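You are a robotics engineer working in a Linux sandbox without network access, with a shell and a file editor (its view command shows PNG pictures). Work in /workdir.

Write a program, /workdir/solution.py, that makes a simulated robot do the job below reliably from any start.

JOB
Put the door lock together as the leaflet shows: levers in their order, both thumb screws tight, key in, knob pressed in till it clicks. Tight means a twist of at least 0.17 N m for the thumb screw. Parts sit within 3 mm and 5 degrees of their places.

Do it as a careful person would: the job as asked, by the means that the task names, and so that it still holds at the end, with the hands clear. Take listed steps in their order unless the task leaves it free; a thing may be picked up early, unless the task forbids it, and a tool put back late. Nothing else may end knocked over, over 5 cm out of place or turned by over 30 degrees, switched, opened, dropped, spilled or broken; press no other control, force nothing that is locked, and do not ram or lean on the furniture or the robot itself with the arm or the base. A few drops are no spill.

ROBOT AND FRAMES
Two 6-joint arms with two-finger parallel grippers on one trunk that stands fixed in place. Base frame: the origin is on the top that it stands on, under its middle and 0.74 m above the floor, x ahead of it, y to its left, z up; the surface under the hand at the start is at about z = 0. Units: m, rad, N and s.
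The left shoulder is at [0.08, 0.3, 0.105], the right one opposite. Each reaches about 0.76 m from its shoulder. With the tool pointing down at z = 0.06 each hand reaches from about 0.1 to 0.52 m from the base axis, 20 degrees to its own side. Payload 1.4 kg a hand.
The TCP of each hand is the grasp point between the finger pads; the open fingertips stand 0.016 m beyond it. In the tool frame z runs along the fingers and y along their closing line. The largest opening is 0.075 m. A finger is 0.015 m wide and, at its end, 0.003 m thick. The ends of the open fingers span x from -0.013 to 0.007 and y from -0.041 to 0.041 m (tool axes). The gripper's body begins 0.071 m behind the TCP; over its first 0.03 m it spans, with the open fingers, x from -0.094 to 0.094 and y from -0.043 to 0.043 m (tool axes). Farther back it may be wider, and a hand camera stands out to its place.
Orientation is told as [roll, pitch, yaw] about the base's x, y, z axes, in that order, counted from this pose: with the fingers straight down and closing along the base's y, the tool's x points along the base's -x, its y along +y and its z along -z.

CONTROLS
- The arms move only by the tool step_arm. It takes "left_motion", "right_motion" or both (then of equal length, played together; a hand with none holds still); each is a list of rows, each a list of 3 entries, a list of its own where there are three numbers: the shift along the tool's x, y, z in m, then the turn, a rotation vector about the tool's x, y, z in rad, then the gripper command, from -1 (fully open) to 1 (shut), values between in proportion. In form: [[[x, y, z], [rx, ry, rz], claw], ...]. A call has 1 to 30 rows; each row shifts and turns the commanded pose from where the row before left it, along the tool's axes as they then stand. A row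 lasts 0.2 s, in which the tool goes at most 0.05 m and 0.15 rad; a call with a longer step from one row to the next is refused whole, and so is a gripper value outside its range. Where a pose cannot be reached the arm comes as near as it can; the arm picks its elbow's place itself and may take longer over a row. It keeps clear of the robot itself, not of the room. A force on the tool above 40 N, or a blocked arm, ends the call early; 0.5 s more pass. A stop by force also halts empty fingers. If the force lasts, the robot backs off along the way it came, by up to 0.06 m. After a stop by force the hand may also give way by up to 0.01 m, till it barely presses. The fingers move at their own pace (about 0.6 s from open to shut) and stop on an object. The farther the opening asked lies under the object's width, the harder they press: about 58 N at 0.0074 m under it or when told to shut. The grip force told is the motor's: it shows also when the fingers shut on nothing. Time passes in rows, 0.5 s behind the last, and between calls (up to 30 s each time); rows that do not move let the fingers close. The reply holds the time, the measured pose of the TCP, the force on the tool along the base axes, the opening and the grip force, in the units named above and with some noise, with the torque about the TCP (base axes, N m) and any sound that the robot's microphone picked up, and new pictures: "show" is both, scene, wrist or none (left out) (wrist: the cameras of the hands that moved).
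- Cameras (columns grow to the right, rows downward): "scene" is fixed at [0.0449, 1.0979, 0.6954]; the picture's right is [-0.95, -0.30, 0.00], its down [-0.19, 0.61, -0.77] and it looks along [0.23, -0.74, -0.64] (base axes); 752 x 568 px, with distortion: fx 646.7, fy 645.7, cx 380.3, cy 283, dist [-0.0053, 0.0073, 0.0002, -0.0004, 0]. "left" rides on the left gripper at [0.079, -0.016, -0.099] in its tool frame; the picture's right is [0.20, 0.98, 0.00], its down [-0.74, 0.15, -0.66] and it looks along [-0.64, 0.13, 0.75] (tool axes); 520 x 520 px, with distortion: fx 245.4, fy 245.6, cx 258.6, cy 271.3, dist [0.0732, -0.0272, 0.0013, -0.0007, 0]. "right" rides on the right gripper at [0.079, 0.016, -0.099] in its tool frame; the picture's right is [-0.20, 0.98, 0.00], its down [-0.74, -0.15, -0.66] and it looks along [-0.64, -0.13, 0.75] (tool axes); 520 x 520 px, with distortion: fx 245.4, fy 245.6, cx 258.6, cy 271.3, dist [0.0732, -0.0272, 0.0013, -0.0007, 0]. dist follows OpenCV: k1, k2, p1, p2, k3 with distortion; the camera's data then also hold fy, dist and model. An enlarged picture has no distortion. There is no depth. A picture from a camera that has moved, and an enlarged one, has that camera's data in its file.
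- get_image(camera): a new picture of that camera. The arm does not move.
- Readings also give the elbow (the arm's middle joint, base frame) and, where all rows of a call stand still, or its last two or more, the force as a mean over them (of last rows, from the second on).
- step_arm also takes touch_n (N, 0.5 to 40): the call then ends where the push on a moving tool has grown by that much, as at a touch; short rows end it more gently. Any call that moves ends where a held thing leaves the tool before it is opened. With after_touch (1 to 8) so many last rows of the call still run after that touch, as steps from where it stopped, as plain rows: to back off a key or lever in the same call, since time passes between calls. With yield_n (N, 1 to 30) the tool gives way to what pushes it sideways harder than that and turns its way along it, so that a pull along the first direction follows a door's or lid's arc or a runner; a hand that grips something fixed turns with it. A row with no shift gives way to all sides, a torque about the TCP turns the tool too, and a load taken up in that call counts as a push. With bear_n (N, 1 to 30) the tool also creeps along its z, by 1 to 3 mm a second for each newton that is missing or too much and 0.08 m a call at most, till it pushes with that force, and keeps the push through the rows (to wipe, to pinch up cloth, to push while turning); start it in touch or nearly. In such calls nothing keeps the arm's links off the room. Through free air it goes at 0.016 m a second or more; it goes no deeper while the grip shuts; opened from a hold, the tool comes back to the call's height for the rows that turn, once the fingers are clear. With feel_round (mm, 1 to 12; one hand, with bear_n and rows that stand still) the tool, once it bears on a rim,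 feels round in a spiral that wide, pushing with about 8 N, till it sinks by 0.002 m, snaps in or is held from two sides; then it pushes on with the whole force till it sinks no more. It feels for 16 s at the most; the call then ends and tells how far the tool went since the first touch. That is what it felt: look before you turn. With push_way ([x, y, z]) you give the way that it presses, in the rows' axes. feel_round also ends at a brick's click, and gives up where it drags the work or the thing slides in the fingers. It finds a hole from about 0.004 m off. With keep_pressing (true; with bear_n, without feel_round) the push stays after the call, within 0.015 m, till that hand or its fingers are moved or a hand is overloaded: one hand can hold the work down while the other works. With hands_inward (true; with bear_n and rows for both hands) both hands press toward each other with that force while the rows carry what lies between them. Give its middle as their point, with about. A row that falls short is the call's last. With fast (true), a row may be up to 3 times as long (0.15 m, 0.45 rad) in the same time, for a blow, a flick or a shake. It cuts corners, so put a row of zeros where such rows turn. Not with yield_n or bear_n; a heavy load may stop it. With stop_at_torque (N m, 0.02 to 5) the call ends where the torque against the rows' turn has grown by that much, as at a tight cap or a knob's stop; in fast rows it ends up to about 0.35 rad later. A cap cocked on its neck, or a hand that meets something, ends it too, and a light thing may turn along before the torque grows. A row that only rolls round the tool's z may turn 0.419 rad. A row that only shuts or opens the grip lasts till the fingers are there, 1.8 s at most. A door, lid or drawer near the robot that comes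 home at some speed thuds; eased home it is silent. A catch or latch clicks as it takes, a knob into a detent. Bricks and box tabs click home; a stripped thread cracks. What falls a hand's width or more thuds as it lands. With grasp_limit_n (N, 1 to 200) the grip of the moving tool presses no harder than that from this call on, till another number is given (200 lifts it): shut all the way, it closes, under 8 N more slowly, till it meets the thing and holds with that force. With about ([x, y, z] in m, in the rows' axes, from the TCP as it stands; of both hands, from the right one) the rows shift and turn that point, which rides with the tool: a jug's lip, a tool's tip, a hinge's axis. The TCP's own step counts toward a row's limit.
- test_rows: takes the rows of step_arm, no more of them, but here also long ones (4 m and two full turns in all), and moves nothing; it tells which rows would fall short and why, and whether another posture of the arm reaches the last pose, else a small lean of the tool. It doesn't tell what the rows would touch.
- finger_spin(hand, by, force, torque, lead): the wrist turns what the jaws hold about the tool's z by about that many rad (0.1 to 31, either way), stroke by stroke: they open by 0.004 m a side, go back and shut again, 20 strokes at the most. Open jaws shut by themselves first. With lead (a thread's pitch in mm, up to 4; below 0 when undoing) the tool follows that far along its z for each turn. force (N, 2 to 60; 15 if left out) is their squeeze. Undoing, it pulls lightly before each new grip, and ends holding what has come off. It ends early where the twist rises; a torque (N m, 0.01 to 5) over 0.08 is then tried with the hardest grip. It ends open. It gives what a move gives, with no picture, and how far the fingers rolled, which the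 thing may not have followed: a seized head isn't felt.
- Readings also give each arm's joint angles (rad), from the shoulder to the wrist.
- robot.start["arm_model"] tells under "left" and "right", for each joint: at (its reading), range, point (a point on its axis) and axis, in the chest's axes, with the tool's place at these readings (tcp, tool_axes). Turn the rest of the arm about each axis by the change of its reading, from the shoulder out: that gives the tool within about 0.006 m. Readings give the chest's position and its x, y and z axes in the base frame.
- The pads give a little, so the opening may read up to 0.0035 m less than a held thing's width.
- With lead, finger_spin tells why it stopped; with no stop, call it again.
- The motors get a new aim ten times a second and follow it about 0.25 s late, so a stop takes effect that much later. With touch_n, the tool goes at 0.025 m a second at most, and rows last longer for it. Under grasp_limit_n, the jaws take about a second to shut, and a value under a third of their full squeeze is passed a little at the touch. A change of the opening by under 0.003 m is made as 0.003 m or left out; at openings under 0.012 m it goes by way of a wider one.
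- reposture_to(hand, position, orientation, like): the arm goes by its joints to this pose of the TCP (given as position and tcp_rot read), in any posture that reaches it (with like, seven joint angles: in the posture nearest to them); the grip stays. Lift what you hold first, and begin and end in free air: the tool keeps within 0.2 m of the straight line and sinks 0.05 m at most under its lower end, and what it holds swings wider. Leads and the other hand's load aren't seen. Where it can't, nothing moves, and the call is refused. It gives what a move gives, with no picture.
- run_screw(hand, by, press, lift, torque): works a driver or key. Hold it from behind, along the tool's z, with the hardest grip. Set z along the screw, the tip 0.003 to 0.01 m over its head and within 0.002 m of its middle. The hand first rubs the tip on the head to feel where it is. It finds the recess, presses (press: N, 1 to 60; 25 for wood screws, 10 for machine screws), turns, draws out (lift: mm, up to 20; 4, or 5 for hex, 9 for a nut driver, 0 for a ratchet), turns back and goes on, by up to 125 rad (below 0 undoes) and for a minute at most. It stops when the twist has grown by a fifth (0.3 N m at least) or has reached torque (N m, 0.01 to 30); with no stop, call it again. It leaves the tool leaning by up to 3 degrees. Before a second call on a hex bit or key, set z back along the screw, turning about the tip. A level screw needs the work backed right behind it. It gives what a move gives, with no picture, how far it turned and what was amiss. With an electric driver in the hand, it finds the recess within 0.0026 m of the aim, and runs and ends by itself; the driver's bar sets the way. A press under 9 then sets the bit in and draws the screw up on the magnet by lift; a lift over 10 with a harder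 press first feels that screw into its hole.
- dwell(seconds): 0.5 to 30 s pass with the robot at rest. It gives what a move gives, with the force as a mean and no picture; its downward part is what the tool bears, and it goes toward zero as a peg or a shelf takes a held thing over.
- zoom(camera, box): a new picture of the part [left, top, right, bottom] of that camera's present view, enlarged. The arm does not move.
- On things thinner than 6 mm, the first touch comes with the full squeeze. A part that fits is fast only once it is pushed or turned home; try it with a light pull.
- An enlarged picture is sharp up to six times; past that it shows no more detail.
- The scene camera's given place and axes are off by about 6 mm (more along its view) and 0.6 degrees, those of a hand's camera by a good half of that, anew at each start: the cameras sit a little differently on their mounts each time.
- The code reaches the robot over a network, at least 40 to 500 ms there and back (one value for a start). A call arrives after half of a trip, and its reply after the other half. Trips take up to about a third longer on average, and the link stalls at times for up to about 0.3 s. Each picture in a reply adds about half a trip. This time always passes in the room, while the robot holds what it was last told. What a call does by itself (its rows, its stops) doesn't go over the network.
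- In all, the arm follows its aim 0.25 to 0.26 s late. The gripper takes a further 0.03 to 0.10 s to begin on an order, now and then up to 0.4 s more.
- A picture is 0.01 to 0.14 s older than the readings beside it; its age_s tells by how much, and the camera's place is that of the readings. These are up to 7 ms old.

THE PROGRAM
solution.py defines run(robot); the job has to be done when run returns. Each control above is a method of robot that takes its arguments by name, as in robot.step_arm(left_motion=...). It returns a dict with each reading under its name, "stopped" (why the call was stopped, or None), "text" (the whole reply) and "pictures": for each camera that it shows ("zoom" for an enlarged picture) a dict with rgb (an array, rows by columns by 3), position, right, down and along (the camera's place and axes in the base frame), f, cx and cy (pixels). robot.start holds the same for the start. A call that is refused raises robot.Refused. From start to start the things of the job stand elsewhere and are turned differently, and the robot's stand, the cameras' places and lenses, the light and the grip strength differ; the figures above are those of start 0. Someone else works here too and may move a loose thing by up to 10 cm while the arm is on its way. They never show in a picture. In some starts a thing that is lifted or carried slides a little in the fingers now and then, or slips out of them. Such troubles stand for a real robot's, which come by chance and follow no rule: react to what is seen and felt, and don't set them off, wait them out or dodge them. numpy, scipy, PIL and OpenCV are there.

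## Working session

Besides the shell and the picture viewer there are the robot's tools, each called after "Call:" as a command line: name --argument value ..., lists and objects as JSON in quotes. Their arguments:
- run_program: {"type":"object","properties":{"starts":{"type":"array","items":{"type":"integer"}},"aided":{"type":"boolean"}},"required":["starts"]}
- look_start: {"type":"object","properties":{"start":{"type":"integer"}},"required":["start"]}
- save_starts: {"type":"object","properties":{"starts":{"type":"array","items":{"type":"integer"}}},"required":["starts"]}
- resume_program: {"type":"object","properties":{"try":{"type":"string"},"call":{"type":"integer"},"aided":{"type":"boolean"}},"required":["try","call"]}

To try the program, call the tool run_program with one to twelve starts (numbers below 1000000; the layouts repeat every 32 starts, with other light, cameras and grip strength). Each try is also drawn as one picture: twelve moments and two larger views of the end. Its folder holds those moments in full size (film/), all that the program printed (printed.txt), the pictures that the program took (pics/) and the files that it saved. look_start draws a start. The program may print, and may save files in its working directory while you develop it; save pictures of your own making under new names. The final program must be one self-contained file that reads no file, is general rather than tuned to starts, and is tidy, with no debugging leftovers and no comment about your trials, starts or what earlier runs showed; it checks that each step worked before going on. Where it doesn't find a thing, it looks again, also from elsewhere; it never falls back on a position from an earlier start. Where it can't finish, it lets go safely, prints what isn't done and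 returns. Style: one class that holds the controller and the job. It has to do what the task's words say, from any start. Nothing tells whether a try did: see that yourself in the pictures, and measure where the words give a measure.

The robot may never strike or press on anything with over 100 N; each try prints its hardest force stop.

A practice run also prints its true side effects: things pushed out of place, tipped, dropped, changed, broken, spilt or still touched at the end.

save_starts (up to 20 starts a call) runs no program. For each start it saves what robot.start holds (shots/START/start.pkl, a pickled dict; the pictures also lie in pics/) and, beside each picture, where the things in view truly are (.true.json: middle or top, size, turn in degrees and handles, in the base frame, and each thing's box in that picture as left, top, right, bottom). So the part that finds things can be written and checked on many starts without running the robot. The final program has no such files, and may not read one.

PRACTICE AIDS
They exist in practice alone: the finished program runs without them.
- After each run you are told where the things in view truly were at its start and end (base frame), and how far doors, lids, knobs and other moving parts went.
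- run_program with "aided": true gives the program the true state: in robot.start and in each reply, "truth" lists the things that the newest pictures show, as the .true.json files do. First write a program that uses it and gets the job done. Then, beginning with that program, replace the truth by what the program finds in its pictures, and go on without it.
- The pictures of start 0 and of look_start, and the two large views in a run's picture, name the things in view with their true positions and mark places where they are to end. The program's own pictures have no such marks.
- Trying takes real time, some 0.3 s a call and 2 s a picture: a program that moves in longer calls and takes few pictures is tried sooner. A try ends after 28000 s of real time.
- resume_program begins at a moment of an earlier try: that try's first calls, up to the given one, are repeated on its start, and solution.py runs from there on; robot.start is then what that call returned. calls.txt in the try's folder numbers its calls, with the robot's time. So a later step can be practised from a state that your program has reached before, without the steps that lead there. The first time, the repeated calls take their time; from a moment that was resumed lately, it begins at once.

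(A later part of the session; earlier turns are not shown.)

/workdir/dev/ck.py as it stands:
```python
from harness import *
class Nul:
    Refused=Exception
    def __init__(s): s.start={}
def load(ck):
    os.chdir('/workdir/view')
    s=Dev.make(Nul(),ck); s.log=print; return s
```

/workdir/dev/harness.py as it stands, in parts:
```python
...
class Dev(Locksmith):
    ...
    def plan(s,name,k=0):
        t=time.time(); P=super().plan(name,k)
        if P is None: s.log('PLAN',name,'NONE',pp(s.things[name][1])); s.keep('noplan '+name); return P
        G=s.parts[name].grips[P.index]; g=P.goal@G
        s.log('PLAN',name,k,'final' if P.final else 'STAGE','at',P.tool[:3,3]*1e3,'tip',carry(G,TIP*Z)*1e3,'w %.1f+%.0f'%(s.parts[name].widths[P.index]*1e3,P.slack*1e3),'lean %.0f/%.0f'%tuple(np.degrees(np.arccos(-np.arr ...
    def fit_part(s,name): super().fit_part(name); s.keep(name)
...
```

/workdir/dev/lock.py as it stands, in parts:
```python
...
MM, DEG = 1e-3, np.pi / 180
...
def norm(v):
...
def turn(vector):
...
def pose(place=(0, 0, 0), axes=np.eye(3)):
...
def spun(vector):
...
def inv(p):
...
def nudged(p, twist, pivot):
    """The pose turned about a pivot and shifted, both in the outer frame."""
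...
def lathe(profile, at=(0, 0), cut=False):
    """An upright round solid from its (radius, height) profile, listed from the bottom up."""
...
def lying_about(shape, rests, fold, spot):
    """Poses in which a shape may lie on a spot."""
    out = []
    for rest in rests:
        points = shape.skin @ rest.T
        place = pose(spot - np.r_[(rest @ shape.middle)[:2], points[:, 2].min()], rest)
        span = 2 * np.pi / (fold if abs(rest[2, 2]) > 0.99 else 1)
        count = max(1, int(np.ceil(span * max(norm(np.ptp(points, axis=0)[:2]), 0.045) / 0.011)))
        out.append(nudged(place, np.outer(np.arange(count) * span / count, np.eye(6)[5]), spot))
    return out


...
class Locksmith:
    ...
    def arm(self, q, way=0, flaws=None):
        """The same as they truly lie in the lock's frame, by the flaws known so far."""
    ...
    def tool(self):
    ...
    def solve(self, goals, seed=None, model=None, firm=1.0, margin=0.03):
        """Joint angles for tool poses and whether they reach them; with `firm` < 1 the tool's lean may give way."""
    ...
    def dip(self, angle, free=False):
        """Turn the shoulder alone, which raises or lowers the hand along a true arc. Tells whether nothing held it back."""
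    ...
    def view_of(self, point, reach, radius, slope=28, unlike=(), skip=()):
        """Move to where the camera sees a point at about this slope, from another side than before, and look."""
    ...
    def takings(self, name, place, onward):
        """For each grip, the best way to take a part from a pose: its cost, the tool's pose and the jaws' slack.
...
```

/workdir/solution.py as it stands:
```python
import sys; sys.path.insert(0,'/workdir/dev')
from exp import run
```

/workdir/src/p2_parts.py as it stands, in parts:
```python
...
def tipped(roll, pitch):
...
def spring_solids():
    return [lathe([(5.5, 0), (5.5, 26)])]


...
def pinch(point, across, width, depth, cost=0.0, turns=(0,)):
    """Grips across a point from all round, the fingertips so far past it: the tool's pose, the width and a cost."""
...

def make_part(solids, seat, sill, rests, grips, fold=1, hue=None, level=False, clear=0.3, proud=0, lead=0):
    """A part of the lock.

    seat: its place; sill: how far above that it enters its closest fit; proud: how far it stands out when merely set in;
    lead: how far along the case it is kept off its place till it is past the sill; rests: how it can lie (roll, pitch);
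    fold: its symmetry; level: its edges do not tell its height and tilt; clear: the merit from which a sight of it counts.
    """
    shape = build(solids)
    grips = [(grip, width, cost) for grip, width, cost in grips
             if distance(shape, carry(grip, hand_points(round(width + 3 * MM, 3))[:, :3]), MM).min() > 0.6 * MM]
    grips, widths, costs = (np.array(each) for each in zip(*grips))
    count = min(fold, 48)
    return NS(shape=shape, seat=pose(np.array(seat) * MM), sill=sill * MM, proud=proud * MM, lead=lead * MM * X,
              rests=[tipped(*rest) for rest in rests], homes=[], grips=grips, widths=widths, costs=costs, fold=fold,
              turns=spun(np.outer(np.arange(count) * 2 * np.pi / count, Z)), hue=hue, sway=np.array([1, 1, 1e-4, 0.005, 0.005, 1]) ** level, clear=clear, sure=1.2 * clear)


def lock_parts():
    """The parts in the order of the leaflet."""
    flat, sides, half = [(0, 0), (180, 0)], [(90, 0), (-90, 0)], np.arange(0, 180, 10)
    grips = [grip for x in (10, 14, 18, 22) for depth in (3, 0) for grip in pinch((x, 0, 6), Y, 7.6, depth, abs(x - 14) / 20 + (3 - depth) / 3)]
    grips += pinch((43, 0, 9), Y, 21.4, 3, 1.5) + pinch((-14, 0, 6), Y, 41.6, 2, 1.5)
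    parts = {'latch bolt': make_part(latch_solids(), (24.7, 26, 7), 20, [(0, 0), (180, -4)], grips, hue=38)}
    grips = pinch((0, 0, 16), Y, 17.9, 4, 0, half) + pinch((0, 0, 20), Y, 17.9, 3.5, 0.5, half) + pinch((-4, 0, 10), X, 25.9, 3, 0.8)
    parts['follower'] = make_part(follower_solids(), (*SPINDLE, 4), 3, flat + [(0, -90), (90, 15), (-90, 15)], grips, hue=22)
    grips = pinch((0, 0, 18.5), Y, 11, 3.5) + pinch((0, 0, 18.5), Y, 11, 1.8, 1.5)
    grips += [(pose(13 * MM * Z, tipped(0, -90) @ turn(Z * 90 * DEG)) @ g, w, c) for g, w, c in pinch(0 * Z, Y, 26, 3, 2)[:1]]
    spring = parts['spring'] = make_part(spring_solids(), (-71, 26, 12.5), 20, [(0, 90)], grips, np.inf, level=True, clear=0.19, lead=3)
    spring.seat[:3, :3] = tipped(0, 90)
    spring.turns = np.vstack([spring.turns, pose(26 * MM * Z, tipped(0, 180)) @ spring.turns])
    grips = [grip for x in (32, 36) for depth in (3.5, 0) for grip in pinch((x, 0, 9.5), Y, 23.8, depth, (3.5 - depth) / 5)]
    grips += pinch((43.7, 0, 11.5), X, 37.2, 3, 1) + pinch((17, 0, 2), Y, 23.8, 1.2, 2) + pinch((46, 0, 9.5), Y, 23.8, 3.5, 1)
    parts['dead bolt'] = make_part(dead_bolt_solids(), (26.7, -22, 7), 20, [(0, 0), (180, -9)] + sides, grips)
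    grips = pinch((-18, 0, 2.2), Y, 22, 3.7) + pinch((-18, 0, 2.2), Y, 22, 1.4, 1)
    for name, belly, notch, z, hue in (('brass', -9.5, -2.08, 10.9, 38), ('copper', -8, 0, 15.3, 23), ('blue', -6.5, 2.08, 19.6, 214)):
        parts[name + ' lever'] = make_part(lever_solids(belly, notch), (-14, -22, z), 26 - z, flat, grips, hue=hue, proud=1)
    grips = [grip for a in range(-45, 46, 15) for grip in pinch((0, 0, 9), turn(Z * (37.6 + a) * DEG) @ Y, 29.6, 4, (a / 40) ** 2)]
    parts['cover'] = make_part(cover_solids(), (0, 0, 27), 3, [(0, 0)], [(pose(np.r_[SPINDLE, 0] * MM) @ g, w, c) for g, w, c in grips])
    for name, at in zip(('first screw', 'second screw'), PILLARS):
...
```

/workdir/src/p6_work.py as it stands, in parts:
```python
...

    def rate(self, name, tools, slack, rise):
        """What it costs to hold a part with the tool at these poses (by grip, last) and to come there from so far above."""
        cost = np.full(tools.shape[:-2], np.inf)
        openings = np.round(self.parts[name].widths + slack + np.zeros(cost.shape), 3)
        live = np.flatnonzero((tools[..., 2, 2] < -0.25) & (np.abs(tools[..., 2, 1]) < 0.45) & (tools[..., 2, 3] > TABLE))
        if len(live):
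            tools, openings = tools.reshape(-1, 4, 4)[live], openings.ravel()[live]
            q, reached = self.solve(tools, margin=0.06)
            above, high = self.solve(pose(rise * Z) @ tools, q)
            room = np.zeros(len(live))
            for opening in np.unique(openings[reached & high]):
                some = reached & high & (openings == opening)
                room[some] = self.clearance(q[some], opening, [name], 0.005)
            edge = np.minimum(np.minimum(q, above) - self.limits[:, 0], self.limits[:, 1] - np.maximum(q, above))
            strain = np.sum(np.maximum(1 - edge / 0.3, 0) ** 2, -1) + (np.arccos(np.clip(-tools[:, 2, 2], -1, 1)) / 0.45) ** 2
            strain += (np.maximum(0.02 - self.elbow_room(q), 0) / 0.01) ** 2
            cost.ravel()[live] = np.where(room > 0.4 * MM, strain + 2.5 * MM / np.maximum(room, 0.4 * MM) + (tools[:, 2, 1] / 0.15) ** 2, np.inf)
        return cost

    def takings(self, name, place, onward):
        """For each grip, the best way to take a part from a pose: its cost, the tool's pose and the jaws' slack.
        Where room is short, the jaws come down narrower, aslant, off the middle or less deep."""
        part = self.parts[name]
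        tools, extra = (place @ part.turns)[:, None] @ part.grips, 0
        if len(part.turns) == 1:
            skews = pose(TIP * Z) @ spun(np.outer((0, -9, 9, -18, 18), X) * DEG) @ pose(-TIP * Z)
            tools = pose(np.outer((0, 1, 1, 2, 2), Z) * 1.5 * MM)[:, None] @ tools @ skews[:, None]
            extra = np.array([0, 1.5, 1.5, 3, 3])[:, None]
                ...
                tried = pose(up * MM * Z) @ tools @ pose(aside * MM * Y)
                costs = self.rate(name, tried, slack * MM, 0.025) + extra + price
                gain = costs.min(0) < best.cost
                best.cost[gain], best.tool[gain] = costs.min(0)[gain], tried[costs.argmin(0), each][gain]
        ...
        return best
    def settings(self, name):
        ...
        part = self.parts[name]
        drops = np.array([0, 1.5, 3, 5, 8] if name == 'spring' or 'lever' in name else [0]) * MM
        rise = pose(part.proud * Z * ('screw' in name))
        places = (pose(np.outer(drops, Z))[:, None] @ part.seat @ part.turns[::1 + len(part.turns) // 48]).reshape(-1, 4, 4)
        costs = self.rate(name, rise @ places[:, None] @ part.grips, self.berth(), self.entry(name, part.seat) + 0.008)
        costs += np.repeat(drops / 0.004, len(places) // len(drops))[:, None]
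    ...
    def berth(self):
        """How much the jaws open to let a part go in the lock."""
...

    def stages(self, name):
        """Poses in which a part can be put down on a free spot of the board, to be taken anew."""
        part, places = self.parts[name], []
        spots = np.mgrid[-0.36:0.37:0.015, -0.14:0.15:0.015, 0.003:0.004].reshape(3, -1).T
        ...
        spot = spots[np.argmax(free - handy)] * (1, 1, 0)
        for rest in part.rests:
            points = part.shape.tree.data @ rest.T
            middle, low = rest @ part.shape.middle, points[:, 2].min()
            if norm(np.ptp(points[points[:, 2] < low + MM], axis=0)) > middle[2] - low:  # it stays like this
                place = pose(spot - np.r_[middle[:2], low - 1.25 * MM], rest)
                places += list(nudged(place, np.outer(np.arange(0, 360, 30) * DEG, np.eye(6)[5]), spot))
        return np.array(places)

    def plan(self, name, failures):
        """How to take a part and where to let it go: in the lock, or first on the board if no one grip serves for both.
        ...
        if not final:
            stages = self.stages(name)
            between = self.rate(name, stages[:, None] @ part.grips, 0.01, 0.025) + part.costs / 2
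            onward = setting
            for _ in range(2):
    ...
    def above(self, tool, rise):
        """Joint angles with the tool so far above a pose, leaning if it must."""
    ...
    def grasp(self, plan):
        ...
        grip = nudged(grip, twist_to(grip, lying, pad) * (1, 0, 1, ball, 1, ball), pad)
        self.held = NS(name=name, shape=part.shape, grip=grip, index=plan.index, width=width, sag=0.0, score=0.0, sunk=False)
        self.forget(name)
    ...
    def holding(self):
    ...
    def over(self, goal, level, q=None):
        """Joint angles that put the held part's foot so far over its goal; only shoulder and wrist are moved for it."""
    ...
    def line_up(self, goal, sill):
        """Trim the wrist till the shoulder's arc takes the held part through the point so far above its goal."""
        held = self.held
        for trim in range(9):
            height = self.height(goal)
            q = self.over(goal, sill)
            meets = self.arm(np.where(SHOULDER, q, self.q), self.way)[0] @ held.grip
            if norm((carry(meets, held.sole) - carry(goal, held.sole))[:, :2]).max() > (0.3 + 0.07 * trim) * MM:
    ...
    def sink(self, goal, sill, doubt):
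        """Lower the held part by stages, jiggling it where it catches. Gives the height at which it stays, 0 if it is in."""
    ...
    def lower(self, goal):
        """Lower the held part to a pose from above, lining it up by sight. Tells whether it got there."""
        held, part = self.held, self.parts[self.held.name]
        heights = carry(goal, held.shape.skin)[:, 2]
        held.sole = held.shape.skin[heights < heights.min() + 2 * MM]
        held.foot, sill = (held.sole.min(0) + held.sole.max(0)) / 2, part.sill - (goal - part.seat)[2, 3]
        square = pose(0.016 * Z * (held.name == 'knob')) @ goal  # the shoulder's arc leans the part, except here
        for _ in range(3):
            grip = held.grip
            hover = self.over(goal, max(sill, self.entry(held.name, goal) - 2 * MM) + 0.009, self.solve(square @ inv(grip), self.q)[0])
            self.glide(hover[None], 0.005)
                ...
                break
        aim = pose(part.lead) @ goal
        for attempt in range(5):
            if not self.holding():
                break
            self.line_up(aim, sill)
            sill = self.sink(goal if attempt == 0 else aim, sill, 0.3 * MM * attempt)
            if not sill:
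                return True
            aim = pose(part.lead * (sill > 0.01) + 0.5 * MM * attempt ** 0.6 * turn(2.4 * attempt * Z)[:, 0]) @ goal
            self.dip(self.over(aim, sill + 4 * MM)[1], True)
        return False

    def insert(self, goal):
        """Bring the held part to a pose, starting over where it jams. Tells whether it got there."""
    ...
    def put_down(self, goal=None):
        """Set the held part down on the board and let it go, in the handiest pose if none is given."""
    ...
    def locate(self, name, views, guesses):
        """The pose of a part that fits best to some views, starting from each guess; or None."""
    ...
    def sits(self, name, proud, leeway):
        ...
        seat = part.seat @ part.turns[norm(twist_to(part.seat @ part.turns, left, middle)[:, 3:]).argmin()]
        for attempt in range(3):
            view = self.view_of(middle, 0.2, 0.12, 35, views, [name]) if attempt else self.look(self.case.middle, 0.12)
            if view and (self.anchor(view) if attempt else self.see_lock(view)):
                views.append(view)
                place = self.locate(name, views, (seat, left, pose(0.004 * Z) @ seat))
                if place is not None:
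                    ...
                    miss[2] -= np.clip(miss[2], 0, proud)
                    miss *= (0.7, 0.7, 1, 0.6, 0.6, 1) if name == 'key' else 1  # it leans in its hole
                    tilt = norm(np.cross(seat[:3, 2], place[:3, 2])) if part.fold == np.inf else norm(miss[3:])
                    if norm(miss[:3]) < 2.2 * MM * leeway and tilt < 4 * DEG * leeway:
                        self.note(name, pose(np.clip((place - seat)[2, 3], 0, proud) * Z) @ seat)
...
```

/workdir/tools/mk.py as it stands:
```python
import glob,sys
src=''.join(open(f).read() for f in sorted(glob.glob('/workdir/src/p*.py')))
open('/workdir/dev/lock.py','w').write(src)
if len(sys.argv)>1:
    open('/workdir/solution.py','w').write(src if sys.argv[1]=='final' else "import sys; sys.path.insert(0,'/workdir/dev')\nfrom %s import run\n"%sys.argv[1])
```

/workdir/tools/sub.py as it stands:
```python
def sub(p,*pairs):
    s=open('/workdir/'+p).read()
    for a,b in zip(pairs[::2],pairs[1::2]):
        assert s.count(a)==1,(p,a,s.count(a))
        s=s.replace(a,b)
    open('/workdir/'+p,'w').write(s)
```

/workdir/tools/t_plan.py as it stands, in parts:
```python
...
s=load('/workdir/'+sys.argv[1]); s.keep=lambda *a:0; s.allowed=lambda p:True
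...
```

View /workdir/view/m.jpg

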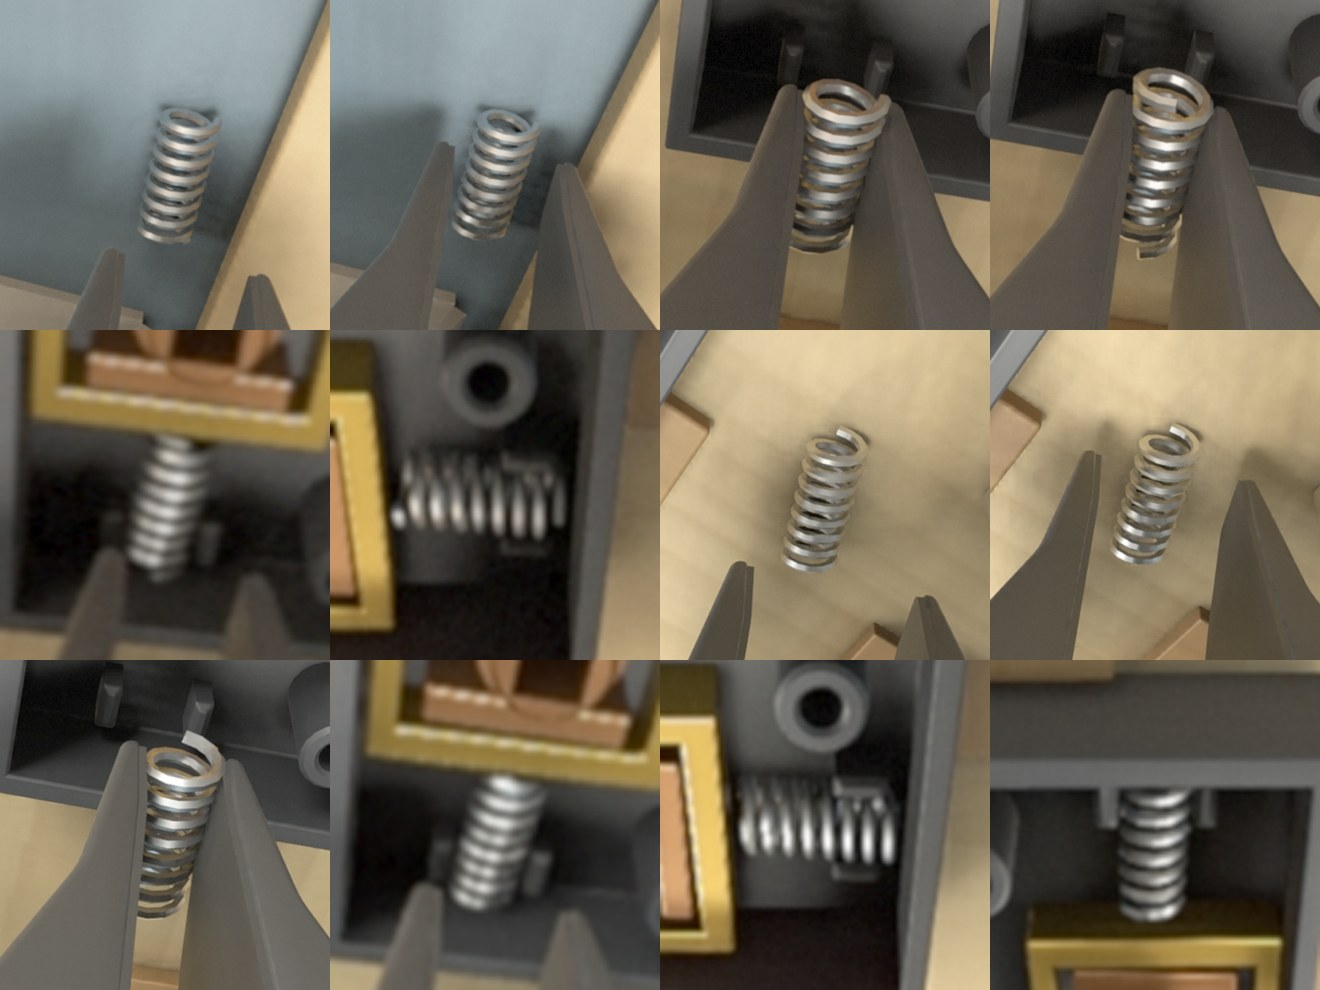

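```bash
cd /workdir && python - <<'E'
import sys; sys.path.insert(0,'tools')
from sub import sub
sub('src/p2_parts.py',
"""    return [lathe([(5.5, 0), (5.5, 26)])]
""","""    return [lathe([(5.5, -11.7), (5.5, 11.7)])]  # the full turns; the wire's ends stand out by 1.3 more
""",
"""    seat: its place; sill: how far above that it enters its closest fit; proud: how far it stands out when merely set in;
    lead: how far along the case it is kept off its place till it is past the sill; rests: how it can lie (roll, pitch);
""","""    seat: its place; sill: how far above that it enters its closest fit; proud: how far it stands out when merely set in;
    lead: how far it is kept ahead of its place above the sill, and drawn back below it; rests: how it can lie (roll, pitch);
""",
"""    count = min(fold, 48)
    return NS(shape=shape, seat=pose(np.array(seat) * MM), sill=sill * MM, proud=proud * MM, lead=lead * MM * X,
              rests=[tipped(*rest) for rest in rests], homes=[], grips=grips, widths=widths, costs=costs, fold=fold,
              turns=spun(np.outer(np.arange(count) * 2 * np.pi / count, Z)), hue=hue, sway=np.array([1, 1, 1e-4, 0.005, 0.005, 1]) ** level, clear=clear, sure=1.2 * clear)
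""","""    count, rests = min(fold, 48), [tipped(*rest) for rest in rests]
    return NS(shape=shape, seat=pose(np.array(seat) * MM), sill=sill * MM, proud=proud * MM, lead=lead * MM * X,
              rests=rests, steady=[rest for rest in rests if stays(shape, rest)], homes=[], grips=grips, widths=widths, costs=costs,
              fold=fold, turns=spun(np.outer(np.arange(count) * 2 * np.pi / count, Z)), hue=hue,
              sway=np.array([1, 1, 1e-4, 0.005, 0.005, 1]) ** level, clear=clear, sure=1.2 * clear)
""",
"""def make_part(solids""","""def stays(shape, rest):
    \"\"\"Whether a shape stays as it is when it is put down this way up.\"\"\"
    points = shape.tree.data @ rest.T
    low = points[:, 2].min()
    return norm(np.ptp(points[points[:, 2] < low + MM], axis=0)) > (rest @ shape.middle)[2] - low


def make_part(solids""",
"""    grips = pinch((0, 0, 18.5), Y, 11, 3.5) + pinch((0, 0, 18.5), Y, 11, 1.8, 1.5)
    grips += [(pose(13 * MM * Z, tipped(0, -90) @ turn(Z * 90 * DEG)) @ g, w, c) for g, w, c in pinch(0 * Z, Y, 26, 3, 2)[:1]]
    spring = parts['spring'] = make_part(spring_solids(), (-71, 26, 12.5), 20, [(0, 90)], grips, np.inf, level=True, clear=0.19, lead=3)
    spring.seat[:3, :3] = tipped(0, 90)
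    spring.turns = np.vstack([spring.turns, pose(26 * MM * Z, tipped(0, 180)) @ spring.turns])
""","""    grips = [grip for z in (0, 6) for depth in (3.5, 1.8) for grip in pinch((0, 0, z), Y, 11, depth, z / 2 + (3.5 - depth) / 2)]
    grips += [(pose(axes=tipped(0, -90) @ turn(Z * 90 * DEG)) @ g, w, c) for g, w, c in pinch(0 * Z, Y, 26, 3, 3)[:1]]
    spring = parts['spring'] = make_part(spring_solids(), (-57.5, 26, 12.5), 20, [(0, 90)], grips, np.inf, level=True, clear=0.19, lead=2.5)
    spring.seat[:3, :3] = tipped(0, 90)
    spring.turns = np.vstack([spring.turns, spun(np.pi * Y) @ spring.turns])
""")
sub('src/p6_work.py',
"""    def rate(self, name, tools, slack, rise):
        \"\"\"What it costs to hold a part with the tool at these poses (by grip, last) and to come there from so far above.\"\"\"
        cost = np.full(tools.shape[:-2], np.inf)
        openings = np.round(self.parts[name].widths + slack + np.zeros(cost.shape), 3)
""","""    def rate(self, name, tools, openings, rise):
        \"\"\"What it costs to have the tool at a part in these poses, with these openings, and to come there from so far above.\"\"\"
        cost = np.full(tools.shape[:-2], np.inf)
        openings = np.round(openings + np.zeros(cost.shape), 3)
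""",
"""                costs = self.rate(name, tried, slack * MM, 0.025) + extra + price
""","""                costs = np.maximum(*(self.rate(name, tried, part.widths + gap * MM, 0.025) for gap in (slack, 2 + 2 * abs(aside)))) + extra + price
""",
"""rise @ places[:, None] @ part.grips, self.berth(), self.entry""","""rise @ places[:, None] @ part.grips, part.widths + self.berth(), self.entry""",
"""    def stages(self, name):
        \"\"\"Poses in which a part can be put down on a free spot of the board, to be taken anew.\"\"\"
""","""    def stages(self, name, rests):
        \"\"\"Poses on a free spot of the board in which a part lies in one of these ways.\"\"\"
""",
"""        for rest in part.rests:
            points = part.shape.tree.data @ rest.T
            middle, low = rest @ part.shape.middle, points[:, 2].min()
            if norm(np.ptp(points[points[:, 2] < low + MM], axis=0)) > middle[2] - low:  # it stays like this
                place = pose(spot - np.r_[middle[:2], low - 1.25 * MM], rest)
                places += list(nudged(place, np.outer(np.arange(0, 360, 30) * DEG, np.eye(6)[5]), spot))
""","""        for rest in rests:
            place = pose(spot - np.r_[(rest @ part.shape.middle)[:2], (part.shape.tree.data @ rest[2]).min() - 1.25 * MM], rest)
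            places += list(nudged(place, np.outer(np.arange(0, 360, 30) * DEG, np.eye(6)[5]), spot))
""",
"""            stages = self.stages(name)
            between = self.rate(name, stages[:, None] @ part.grips, 0.01, 0.025) + part.costs / 2
""","""            stages = self.stages(name, part.steady)
            between = self.rate(name, stages[:, None] @ part.grips, part.widths + 0.01, 0.025) + part.costs / 2
""",
"""        aim = pose(part.lead) @ goal
        for attempt in range(5):
            if not self.holding():
                break
            self.line_up(aim, sill)
            sill = self.sink(goal if attempt == 0 else aim, sill, 0.3 * MM * attempt)
            if not sill:
                return True
            aim = pose(part.lead * (sill > 0.01) + 0.5 * MM * attempt ** 0.6 * turn(2.4 * attempt * Z)[:, 0]) @ goal
            self.dip(self.over(aim, sill + 4 * MM)[1], True)
        return False
""","""        aim, rim = goal, sill - 4 * MM
        for attempt in range(5):
            if not self.holding():
                break
            self.line_up(pose(part.lead * np.sign(sill - rim)) @ aim, sill)
            sill = self.sink(pose(-part.lead) @ aim, sill, 0.3 * MM * attempt)
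            if not sill:
                return True
            aim = pose(0.5 * MM * attempt ** 0.6 * turn(2.4 * attempt * Z)[:, 0]) @ goal
            self.dip(self.over(aim, sill + 4 * MM)[1], True)
        return False
""",
"""        held = self.held
        if goal is None:
            stages = self.stages(held.name)
            goal = stages[self.rate(held.name, stages[:, None] @ self.parts[held.name].grips, 0.01, 0.025)[:, held.index].argmin()]
""","""        held, part = self.held, self.parts[self.held.name]
        if goal is None:
            steady = (self.stages(held.name, part.steady)[:, None] @ part.turns).reshape(-1, 4, 4)
            stages = np.vstack([self.stages(held.name, [(self.tool() @ held.grip)[:3, :3]]), steady])
            costs = self.rate(held.name, stages @ inv(held.grip), held.width + 0.01, 0.025)
            costs[:-len(steady)] += 50  # as it is held, if no steady way is within reach
            goal = stages[costs.argmin()]
""",
"""grip=grip, index=plan.index, width""","""grip=grip, width""",
"""        for attempt in range(3):
            view = self.view_of(middle""","""        guesses = seat, left, pose(0.004 * Z) @ seat
        if name == 'spring':  # or it leans on the latch bolt
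            guesses = seat, nudged(seat, np.array([0, 0, 0, 0, -27 * DEG, 0]), middle - 0.013 * X)
        for attempt in range(3):
            view = self.view_of(middle""",
"""place = self.locate(name, views, (seat, left, pose(0.004 * Z) @ seat))""","""place = self.locate(name, views, guesses)""",
"""                    miss *= (0.7, 0.7, 1, 0.6, 0.6, 1) if name == 'key' else 1  # it leans in its hole
""","""                    miss *= (0.7, 0.7, 1, 0.6, 0.6, 1) if name == 'key' else 1  # it leans in its hole
                    miss[0] *= 0.4 if name == 'spring' else 1  # its ends are seen poorly, and are hemmed in
""")
E
python tools/mk.py exp && cat tools/t_plan.py && cat tools/t_id.py
```

```text
import sys; sys.path.insert(0,'/workdir/dev')
from ck import *
s=load('/workdir/'+sys.argv[1]); s.keep=lambda *a:0; s.allowed=lambda p:True
for n in s.parts:
    print(n,len(s.stages(n))//12,len(s.parts[n].rests))
for n in sys.argv[2:]:
    print(pp(s.things[n][1])); s.plan(n,0)
import os; os.environ['OMP_NUM_THREADS']=os.environ['OPENBLAS_NUM_THREADS']='1'
import sys; sys.path.insert(0,'/workdir/dev')
from d import *
from multiprocessing import Pool
cv2.setNumThreads(1)
only=[a for a in sys.argv[1:] if not a.isdigit()]
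def one(st):
    D=survey(st); s=D.s; out=[]; C=[v for v in D.views if v.tag=='close']
    for V in zip(C[::2],C[1::2]):
        v=V[0]; name=NAMES[v.thing['name']]
        if only and not any(o in name for o in only): continue
        c=carry(D.W,v.thing['centre']); s.gap=v.gap; t=time.time()
        F=s.identify(V,np.r_[c[:2]+.004,.01])
        if not F: out.append((st,name,'NOFIT',np.hstack([draw(v) for v in V]),None)); continue
        f=F[0]; sh=s.parts[f.name].shape; d=(carry(f.pose,sh.middle)-c)*1e3
        im=np.hstack([cv2.resize(draw(v,[(sh,f.pose)],scale=2,rad=22,crop=90),(300,300),interpolation=cv2.INTER_AREA) for v in V])
        g=next((g for g in F if g.name!=f.name),NS(name='-',merit=0,worth=0)); tilt=np.degrees(np.arccos(f.pose[2,2])); dt=tilt-(v.thing['tilt'] if name!='spring' else 90)
        dy=(np.degrees(np.arctan2(f.pose[1,0],f.pose[0,0]))-(v.thing['yaw']+90)+180)%360-180
        good=f.name==name and norm(d)<6 and abs(dt)<8 and (abs(dy)<6 or name in('spring','first screw','knob') or tilt>30)
        out.append((st,name,'ok' if good else 'BAD',im,(f.name,round(f.merit,2),g.name,round(g.merit,2),d.round(),round(dt),round(dy)),f.merit,g.worth/f.worth,d,hue_at(v,sh,f.pose,s.hand_in(v)),time.time()-t,dt))
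    return out
if __name__=='__main__':
    R=sum(Pool(2).map(one,[int(a) for a in sys.argv[1:] if a.isdigit()] or [32,33,36,42,45,49,62],1),[])
    bad=[r for r in R if r[2]!='ok']
    for r in bad: print(r[:3],r[4])
    for n in NAMES.values():
        G=[r for r in R if r[1]==n and r[2]=='ok']
        if G: print(n,len(G),'merit',np.percentile([r[5] for r in G],(0,50)),'next',np.percentile([r[6] for r in G],(50,100)),'err',np.abs([r[7] for r in G]).max(0).round(1),'tilt %.0f'%max(abs(r[10]) for r in G),'hue',[r[8] and int(r[8]) for r in G] if 'lever' in n else '','t %.0f'%np.mean([r[9] for r in G]))
    show=(bad or R)[:12]; save(mont([r[3] for r in show],3,500,['%d %s'%r[:2] for r in show]))
```

```bash
cd /workdir && python - <<'E'
import sys; sys.path.insert(0,'tools')
from sub import sub
sub('src/p6_work.py',
"""                costs = np.maximum(*(self.rate(name, tried, part.widths + gap * MM, 0.025) for gap in (slack, 2 + 2 * abs(aside)))) + extra + price
""","""                gaps = (slack,) if aside else (slack, 2)  # the jaws need room to close, too
                costs = np.max([self.rate(name, tried, part.widths + gap * MM, 0.025) for gap in gaps], 0) + extra + price
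""",
"""            self.line_up(pose(part.lead * np.sign(sill - rim)) @ aim, sill)
            sill = self.sink(pose(-part.lead) @ aim, sill, 0.3 * MM * attempt)
""","""            lead = part.lead * (1 + attempt / 3)
            self.line_up(pose(lead * np.sign(sill - rim)) @ aim, sill)
            sill = self.sink(pose(-lead) @ aim, sill, 0.3 * MM * attempt)
""")
sub('tools/t_plan.py',"""for n in s.parts:
    print(n,len(s.stages(n))//12,len(s.parts[n].rests))
""","")
E
python tools/mk.py exp && for r in 034_start20 032_start4 033_start13; do python tools/t_plan.py runs/$r/ck_found.pkl "latch bolt" follower spring "dead bolt" "brass lever" cover "first screw" key knob | grep PLAN | cut -c1-140; grep "PLAN.* 0 " runs/$r/log.txt | cut -c1-140 | sed 's/^/   old /' | grep -v "copper\|blue\|second"; done
```

```text
PLAN latch bolt 0 final at [-225.3  105.2   19.8] tip [22.  0.  3.] w 7.6+14 lean 1/0 goal [25. 26.  7.  0.  0.  0.] 1s
PLAN follower 0 final at [-276.5 -109.4   27.1] tip [ 0.  0. 12.] w 17.9+14 lean 0/0 goal [-20.  26.   4.   0.   0.   0.] 2s
PLAN spring 0 final at [-41.3 181.    4.7] tip [-1.8  0.  -0. ] w 11.0+6 lean 2/0 goal [-58.  26.  20.  -0. -90.  -0.] 9s
PLAN dead bolt 0 final at [-200.9 -185.5   13.3] tip [43.7  0.5  8.5] w 37.2+14 lean 10/9 goal [ 27. -22.   7.   0.   0.   0.] 1s
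PLAN brass lever 0 final at [168.4 -20.3  23.1] tip [-18.    0.   -1.5] w 22.0+14 lean 0/0 goal [-14. -22.  12.   0.   0.   0.] 1s
PLAN cover 0 final at [193.7 119.9  33.1] tip [-19.5  26.4   5. ] w 29.6+14 lean 9/9 goal [ 0.  0. 27.  0.  0.  0.] 0s
PLAN first screw 0 final at [-156.1 -126.6   30. ] tip [ 0.  0. 14.] w 22.7+14 lean 1/0 goal [-58.  -2.  19.   0.   0.   0.] 1s
PLAN key 0 final at [  50.8 -124.1   69.8] tip [ 0.  0. 54.] w 4.8+14 lean 4/0 goal [ -6. -41.   4.   0.   0.   0.] 0s
PLAN knob 0 STAGE at [-519.3   60.6   18.5] tip [ 8.   2.9 69.8] w 46.0+14 lean 38/40 goal [295. -75.   4.  38.  66. -51.] 4s
   old PLAN latch bolt 0 final at [-225.3  105.2   19.8] tip [22.  0.  3.] w 7.6+14 lean 1/0 goal [25. 26.  7.  0.  0.  0.] 0s
   old PLAN follower 0 final at [-276.6 -109.4   31.6] tip [ 0.   0.  16.5] w 17.9+14 lean 0/0 goal [-20.  26.   4.   0.   0.   0.] 2s
   old PLAN spring 0 final at [-48.8 180.3   4.9] tip [-1.8  0.  18.5] w 11.0+6 lean 2/0 goal [-71.  26.  18. 127.   0. 127.] 4s
   old PLAN brass lever 0 final at [168.4 -20.3  23.1] tip [-18.    0.   -1.5] w 22.0+14 lean 0/0 goal [-14. -22.  11.   0.   0.   0.] 0s
   old PLAN cover 0 final at [193.7 119.9  33.1] tip [-19.5  26.4   5. ] w 29.6+14 lean 9/9 goal [ 0.  0. 27.  0.  0.  0.] 0s
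   old PLAN first screw 0 final at [-156.1 -126.6   30. ] tip [ 0.  0. 14.] w 22.7+14 lean 1/0 goal [-58.  -2.  19.   0.   0.   0.] 1s
   old PLAN key 0 final at [  50.8 -124.1   69.8] tip [ 0.  0. 54.] w 4.8+14 lean 4/0 goal [ -6. -41.   4.   0.   0.   0.] 0s
   old PLAN knob 0 STAGE at [-519.3   60.6   18.5] tip [ 8.   2.9 69.8] w 46.0+14 lean 38/40 goal [-320. -115.    4.  -38.   66.   51.] 3s
   old PLAN knob 0 final at [-287.4  -56.2   29.4] tip [-5.3 -0.  59.7] w 46.0+14 lean 37/36 goal [-20.  26.   6.  -0.  -0. -90.] 1s
PLAN latch bolt 0 final at [-223.5  105.5   19.3] tip [22.  0.  3.] w 7.6+14 lean 0/0 goal [25. 26.  7.  0.  0.  0.] 1s
PLAN follower 0 STAGE at [110.9 185.8  14. ] tip [-4.  -3.  10.5] w 25.9+14 lean 9/17 goal [-275.  -85.   11.   91.  -12.  -35.] 6s
PLAN spring 0 final at [-366.3   84.6   19.5] tip [-1.8 -0.   0.3] w 11.0+14 lean 10/9 goal [-58.  26.  20. 127.   0. 127.] 7s
PLAN dead bolt 0 final at [-357.4  -84.6   24.7] tip [43.7  0.5  8.5] w 37.2+14 lean 9/9 goal [ 27. -22.   7.   0.   0.   0.] 1s
PLAN brass lever 0 final at [168.  -20.1  23.9] tip [-18.    0.   -1.5] w 22.0+14 lean 0/0 goal [-14. -22.  12.   0.   0.   0.] 1s
PLAN cover 0 final at [193.9 119.6  34.4] tip [-19.5  26.4   5. ] w 29.6+14 lean 9/9 goal [ 0.  0. 27.  0.  0.  0.] 0s
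PLAN first screw 0 final at [-221.8  -65.    30.6] tip [ 0.  0. 14.] w 22.7+14 lean 1/0 goal [-58.  -2.  19.   0.   0.   0.] 1s
PLAN key 0 final at [  51.  -124.6   70.3] tip [ 0.  0. 54.] w 4.8+14 lean 4/0 goal [ -6. -41.   4.   0.   0.   0.] 0s
PLAN knob 0 STAGE at [-284.   -28.7   22.6] tip [ 2.7  0.  27.4] w 9.0+14 lean 42/44 goal [295. -75.   4.  38.  66. -51.] 5s
   old PLAN latch bolt 0 final at [-223.5  105.5   19.3] tip [22.  0.  3.] w 7.6+14 lean 0/0 goal [25. 26.  7.  0.  0.  0.] 0s
   old PLAN follower 0 STAGE at [110.9 185.8  14. ] tip [-4.  -3.  10.5] w 25.9+14 lean 9/17 goal [-275.  -85.   11.   91.  -12.  -35.] 6s
   old PLAN follower 0 STAGE at [-289.8  -96.6   26.9] tip [-4.  -2.4  8.2] w 25.9+14 lean 36/54 goal [-289.  -95.    1.    0.    0.  180.] 6s
   old PLAN follower 0 final at [-288.9  -95.    29.1] tip [ 0.  0. 12.] w 17.9+14 lean 0/0 goal [-20.  26.   4.   0.   0.   0.] 1s
   old PLAN dead bolt 0 final at [-357.4  -84.6   24.7] tip [43.7  0.5  8.5] w 37.2+14 lean 9/9 goal [ 27. -22.   7.   0.   0.   0.] 1s
   old PLAN brass lever 0 final at [168.  -20.1  23.9] tip [-18.    0.   -1.5] w 22.0+14 lean 0/0 goal [-14. -22.  11.   0.   0.   0.] 1s
   old PLAN cover 0 final at [193.9 119.6  34.4] tip [-19.5  26.4   5. ] w 29.6+14 lean 9/9 goal [ 0.  0. 27.  0.  0.  0.] 0s
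   old PLAN first screw 0 final at [-221.8  -65.    30.6] tip [ 0.  0. 14.] w 22.7+14 lean 1/0 goal [-58.  -2.  19.   0.   0.   0.] 1s
   old PLAN key 0 final at [  51.  -124.6   70.3] tip [ 0.  0. 54.] w 4.8+14 lean 4/0 goal [ -6. -41.   4.   0.   0.   0.] 0s
   old PLAN knob 0 STAGE at [-284.   -28.7   22.6] tip [ 2.7  0.  27.4] w 9.0+14 lean 42/44 goal [-320. -115.    4.  -38.   66.   51.] 1s
   old PLAN knob 0 final at [-289.3  -55.4   30.5] tip [-5.3 -0.  59.7] w 46.0+14 lean 37/36 goal [-20.  26.   6.  -0.  -0. -90.] 1s
PLAN latch bolt 0 final at [-225.7  104.7   20.3] tip [22.  0.  3.] w 7.6+14 lean 1/0 goal [25. 26.  7.  0.  0.  0.] 1s
PLAN follower 0 STAGE at [ -76.7 -190.8   13. ] tip [-4.  -2.9 10.9] w 25.9+14 lean 17/23 goal [-320. -100.   11.   91.  -12.  -35.] 5s
PLAN spring 0 final at [-147.3   48.1   19.2] tip [1.8 0.  0. ] w 11.0+14 lean 1/0 goal [-58.  26.  20.   0.  90.   0.] 8s
PLAN dead bolt 0 final at [-435.8   32.3   15.3] tip [43.7  0.5  8.5] w 37.2+14 lean 9/9 goal [ 27. -22.   7.   0.   0.   0.] 1s
PLAN brass lever 0 final at [168.1 -20.2  24. ] tip [-18.    0.   -1.5] w 22.0+14 lean 1/0 goal [-14. -22.  12.   0.   0.   0.] 1s
PLAN cover 0 final at [192.9 120.7  32.7] tip [-19.5  26.4   5. ] w 29.6+14 lean 9/9 goal [ 0.  0. 27.  0.  0.  0.] 0s
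PLAN first screw 0 final at [-144.   -83.4   30.2] tip [ 0.  0. 14.] w 22.7+14 lean 0/0 goal [-58.  -2.  19.   0.   0.   0.] 1s
PLAN key 0 final at [  51.2 -124.6   69.8] tip [ 0.  0. 54.] w 4.8+14 lean 4/0 goal [ -6. -41.   4.   0.   0.   0.] 0s
PLAN knob 0 STAGE at [-309.8    1.6   25.7] tip [ 3.   0.  25.5] w 9.0+14 lean 6/8 goal [-335. -100.    4.  -19.   71.   26.] 6s
   old PLAN latch bolt 0 final at [-225.7  104.7   20.3] tip [22.  0.  3.] w 7.6+14 lean 1/0 goal [25. 26.  7.  0.  0.  0.] 0s
   old PLAN follower 0 STAGE at [ -76.7 -190.8   13. ] tip [-4.  -2.9 10.9] w 25.9+14 lean 17/23 goal [-320. -100.   11.   91.  -12.  -35.] 7s
   old PLAN follower 0 STAGE at [-334.2 -112.2   22.2] tip [-4.  -2.1  7.9] w 25.9+14 lean 44/45 goal [-328. -113.    1.    0.    0.  -60.] 5s
   old PLAN follower 0 final at [-329.3 -113.2   29.4] tip [ 0.  0. 12.] w 17.9+14 lean 0/0 goal [-20.  26.   4.   0.   0.   0.] 1s
   old PLAN spring 0 final at [-142.8   54.    19.2] tip [ 1.8  0.  18.5] w 11.0+14 lean 1/0 goal [-71.  26.  18.   0.  90.   0.] 3s
   old PLAN dead bolt 0 final at [-435.8   32.3   15.3] tip [43.7  0.5  8.5] w 37.2+14 lean 9/9 goal [ 27. -22.   7.   0.   0.   0.] 0s
   old PLAN brass lever 0 final at [168.1 -20.2  24. ] tip [-18.    0.   -1.5] w 22.0+14 lean 1/0 goal [-14. -22.  11.   0.   0.   0.] 1s
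   old PLAN cover 0 final at [192.9 120.7  32.7] tip [-19.5  26.4   5. ] w 29.6+14 lean 9/9 goal [ 0.  0. 27.  0.  0.  0.] 0s
   old PLAN first screw 0 final at [-144.   -83.4   30.2] tip [ 0.  0. 14.] w 22.7+14 lean 0/0 goal [-58.  -2.  19.   0.   0.   0.] 1s
```

```bash
cd /workdir && timeout 550 python tools/t_id.py spring
```

```text
spring 7 merit [0.27 0.31] next [0.27 0.34] err [1.5 1.5 2.6] tilt 5 hue  t 4
```

```bash
cd /workdir && python - <<'E'
import sys; sys.path.insert(0,'tools')
from sub import sub
sub('src/p6_work.py',"[0, 1.5, 3, 5, 8] if name","[0, 1.5, 3, 5] if name")
sub('src/p2_parts.py',"""grips, np.inf, level=True, clear=0.19, lead=2.5)""","""grips, np.inf,
                                         level=True, clear=0.19, proud=2, lead=2.5)""")
E
python tools/mk.py exp && for r in 034_start20 034_start17 033_start13; do python tools/t_plan.py runs/$r/ck_follower.pkl spring | grep PLAN | cut -c1-140; done
cat > /tmp/t_pd.py <<'E'
import sys; sys.path.insert(0,'/workdir/dev')
from ck import *
s=load('/workdir/runs/034_start20/ck_follower.pkl'); s.keep=lambda *a:0; s.allowed=lambda p:True
for name in ('spring','dead bolt','brass lever','cover','first screw','key','knob'):
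    P=s.plan(name,0); part=s.parts[name]; grip=inv(part.grips[P.index]); s.q=s.solve(pose(.03*Z)@P.goal@inv(grip))[0]
    s.held=NS(name=name,shape=part.shape,grip=grip,width=part.widths[P.index],sag=0); s.gap=s.held.width-.001
    def tr(q): t=s.arm(q)[0]; print('   ->',pp(t@grip).round(),'lean %.0f'%np.degrees(np.arccos(-t[2,2])),q); return False
    s.travel=tr; s.let_go=lambda o:0; t=time.time(); s.put_down(); print('   %.1fs'%(time.time()-t)); s.held=None
E
python /tmp/t_pd.py | uniq | cut -c1-140; cat dev/cfg.json
```

```text
PLAN spring 0 final at [-47.3 180.4   4.9] tip [1.8 0.  6. ] w 11.0+6 lean 2/0 goal [-58.  26.  16.   0.  90.   0.] 9s
PLAN spring 0 final at [-107.2  -31.5   19.3] tip [-1.8  0.   0.3] w 11.0+14 lean 10/9 goal [-58.  26.  18.  -0. -90.  -0.] 7s
PLAN spring 0 final at [-146.    49.8   19.1] tip [1.8 0.  0.3] w 11.0+14 lean 9/9 goal [ -58.   26.   18. -127.   -0.  127.] 7s
PLAN spring 0 final at [-47.3 180.4   4.9] tip [1.8 0.  6. ] w 11.0+6 lean 2/0 goal [-58.  26.  16.   0.  90.   0.] 9s
   -> [-285.  -50.   36.  110.   30. -110.] lean 0 [-0.7  0.2  1.9  1.1  1.6 -1.7]
   0.1s
PLAN dead bolt 0 final at [-200.9 -185.5   13.3] tip [43.7  0.5  8.5] w 37.2+14 lean 10/9 goal [ 27. -22.   7.   0.   0.   0.] 1s
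   -> [-300.  -95.   31.    0.    0.    0.] lean 9 [-0.8 -0.   2.   1.   1.5 -0.8]
   0.0s
PLAN brass lever 0 final at [168.4 -20.3  23.1] tip [-18.    0.   -1.5] w 22.0+14 lean 0/0 goal [-14. -22.  12.   0.   0.   0.] 1s
   -> [-301.  -76.   29.   -6.    6.   17.] lean 9 [-0.7  0.1  2.   1.   1.8 -2. ]
   0.1s
PLAN cover 0 final at [193.7 119.9  33.1] tip [-19.5  26.4   5. ] w 29.6+14 lean 9/9 goal [ 0.  0. 27.  0.  0.  0.] 0s
   -> [-300.  -95.   31.    0.    0.   30.] lean 9 [-0.9  0.2  1.8  1.1  1.5 -1.3]
   0.0s
PLAN first screw 0 final at [-156.1 -126.6   30. ] tip [ 0.  0. 14.] w 22.7+14 lean 1/0 goal [-58.  -2.  19.   0.   0.   0.] 1s
   -> [-285.  -40.   33.   41.   41.  -83.] lean 52 [-1.2 -0.1  2.3  0.4  0.8 -1. ]
   0.1s
PLAN key 0 final at [  50.8 -124.1   69.8] tip [ 0.  0. 54.] w 4.8+14 lean 4/0 goal [ -6. -41.   4.   0.   0.   0.] 0s
   -> [-315.  -80.   31.   -0.    0. -120.] lean 0 [-1.1  0.2  1.7  1.3  1.6  1.5]
   0.0s
PLAN knob 0 STAGE at [-519.3   60.6   18.5] tip [ 8.   2.9 69.8] w 46.0+14 lean 38/40 goal [-320. -115.    4.  -38.   66.   51.] 4s
   -> [-260.  -80.   34. -107.   -0.  145.] lean 40 [-0.7  0.2  1.9  0.9  2.3  0.8]
   0.0s
{}
```

Call:
run_program --starts '[81,94]' --aided true

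```text
start 81: the program ran to its end; ended at 2539 s after 1062 calls; force stops 0; side effects: none; picture: runs/035_start81/film.png
truly, at the start (base frame, m): latch bolt middle [0.435, 0.495, 0.022], turned -90.0 degrees; spindle follower middle [0.415, 0.332, 0.026], turned -98.0 degrees; coil spring middle [0.31, 0.362, 0.018], turned 23.0 degrees; dead bolt middle [0.283, 0.45, 0.022], turned -91.0 degrees; brass lock lever middle [0.31, 0.064, 0.023], turned -90.0 degrees; copper lock lever middle [0.2, 0.064, 0.023], turned -90.0 degrees; lock cover middle [0.425, 0.035, 0.03], turned -90.0 degrees; door key middle [0.205, 0.198, 0.05], turned -90.0 degrees; thumb screw middle [0.206, 0.245, 0.025], turned 124.0 degrees; thumb screw middle [0.506, 0.306, 0.009], turned 54.0 degrees; door knob middle [0.281, 0.651, 0.024], turned -4.0 degrees; lock case middle [0.33, 0.25, 0.026], turned -90.0 degrees; lock parts board middle [0.33, 0.25, 0.026], turned -90.0 degrees; striped cloth middle [0.626, -0.116, 0.026], its own corners [[0.558, -0.107, 0.001], [0.621, -0.235, 0.001], [0.604, -0.209, 0.057], [0.653, 0.046, 0.001]], 18% lying open; door lock leaflet middle [0.614, 0.55, 0.133], turned -91.0 degrees
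truly, at the end (base frame, m): latch bolt middle [0.356, 0.226, 0.029], turned -89.0 degrees; spindle follower middle [0.356, 0.274, 0.03], turned -90.0 degrees; coil spring middle [0.356, 0.309, 0.025], turned -91.0 degrees; dead bolt middle [0.308, 0.224, 0.029], turned -90.0 degrees; lock cover middle [0.33, 0.25, 0.045], turned -90.0 degrees; door key middle [0.289, 0.258, 0.053], turned -90.0 degrees; thumb screw middle [0.332, 0.198, 0.044], turned -64.0 degrees; thumb screw middle [0.328, 0.308, 0.043], turned -129.0 degrees; door knob middle [0.356, 0.27, 0.059], turned 0.0 degrees; lock case middle [0.33, 0.25, 0.026], turned -90.0 degrees; lock parts board middle [0.33, 0.25, 0.026], turned -90.0 degrees; striped cloth middle [0.626, -0.116, 0.026], its own corners [[0.558, -0.107, 0.001], [0.621, -0.235, 0.001], [0.604, -0.209, 0.057], [0.653, 0.046, 0.001]], 18% lying open; door lock leaflet middle [0.614, 0.55, 0.133], turned -91.0 degrees
The lock is put together.
12 1062 3981

start 94: the program ran to its end; ended at 2717 s after 1455 calls; force stops 1, the hardest at 40 N; side effects: none; picture: runs/035_start94/film.png
truly, at the start (base frame, m): latch bolt middle [0.408, 0.466, 0.022], turned 129.0 degrees; spindle follower middle [0.353, 0.69, 0.014], turned -131.0 degrees; coil spring middle [0.449, 0.273, 0.018], turned 110.0 degrees; dead bolt middle [0.305, 0.442, 0.022], turned 95.0 degrees; brass lock lever middle [0.31, 0.064, 0.023], turned -90.0 degrees; copper lock lever middle [0.2, 0.064, 0.023], turned -90.0 degrees; lock cover middle [0.425, 0.035, 0.03], turned -90.0 degrees; door key middle [0.205, 0.198, 0.05], turned -90.0 degrees; thumb screw middle [0.137, 0.476, 0.011], turned 94.0 degrees; thumb screw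 middle [0.151, 0.365, 0.013], turned -36.0 degrees; door knob middle [0.319, 0.572, 0.027], turned -56.0 degrees; lock case middle [0.33, 0.25, 0.026], turned -90.0 degrees; lock parts board middle [0.33, 0.25, 0.026], turned -90.0 degrees; striped cloth middle [0.626, -0.116, 0.026], its own corners [[0.558, -0.107, 0.001], [0.621, -0.235, 0.001], [0.604, -0.209, 0.057], [0.653, 0.046, 0.001]], 18% lying open; door lock leaflet middle [0.616, 0.545, 0.133], turned -90.0 degrees
truly, at the end (base frame, m): latch bolt middle [0.357, 0.225, 0.029], turned -90.0 degrees; coil spring middle [0.358, 0.306, 0.025], turned -89.0 degrees; dead bolt middle [0.31, 0.225, 0.029], turned -91.0 degrees; lock cover middle [0.331, 0.249, 0.045], turned -91.0 degrees; door key middle [0.291, 0.258, 0.053], turned -90.0 degrees; thumb screw middle [0.33, 0.307, 0.043], turned 140.0 degrees; thumb screw middle [0.333, 0.197, 0.044], turned 145.0 degrees; door knob middle [0.358, 0.269, 0.059], turned 177.0 degrees; lock case middle [0.331, 0.249, 0.026], turned -90.0 degrees; lock parts board middle [0.331, 0.249, 0.026], turned -90.0 degrees; striped cloth middle [0.626, -0.116, 0.026], its own corners [[0.558, -0.107, 0.001], [0.621, -0.235, 0.001], [0.604, -0.209, 0.057], [0.653, 0.046, 0.001]], 18% lying open; door lock leaflet middle [0.616, 0.545, 0.133], turned -90.0 degrees
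The lock is put together.
12 1455 4862
```

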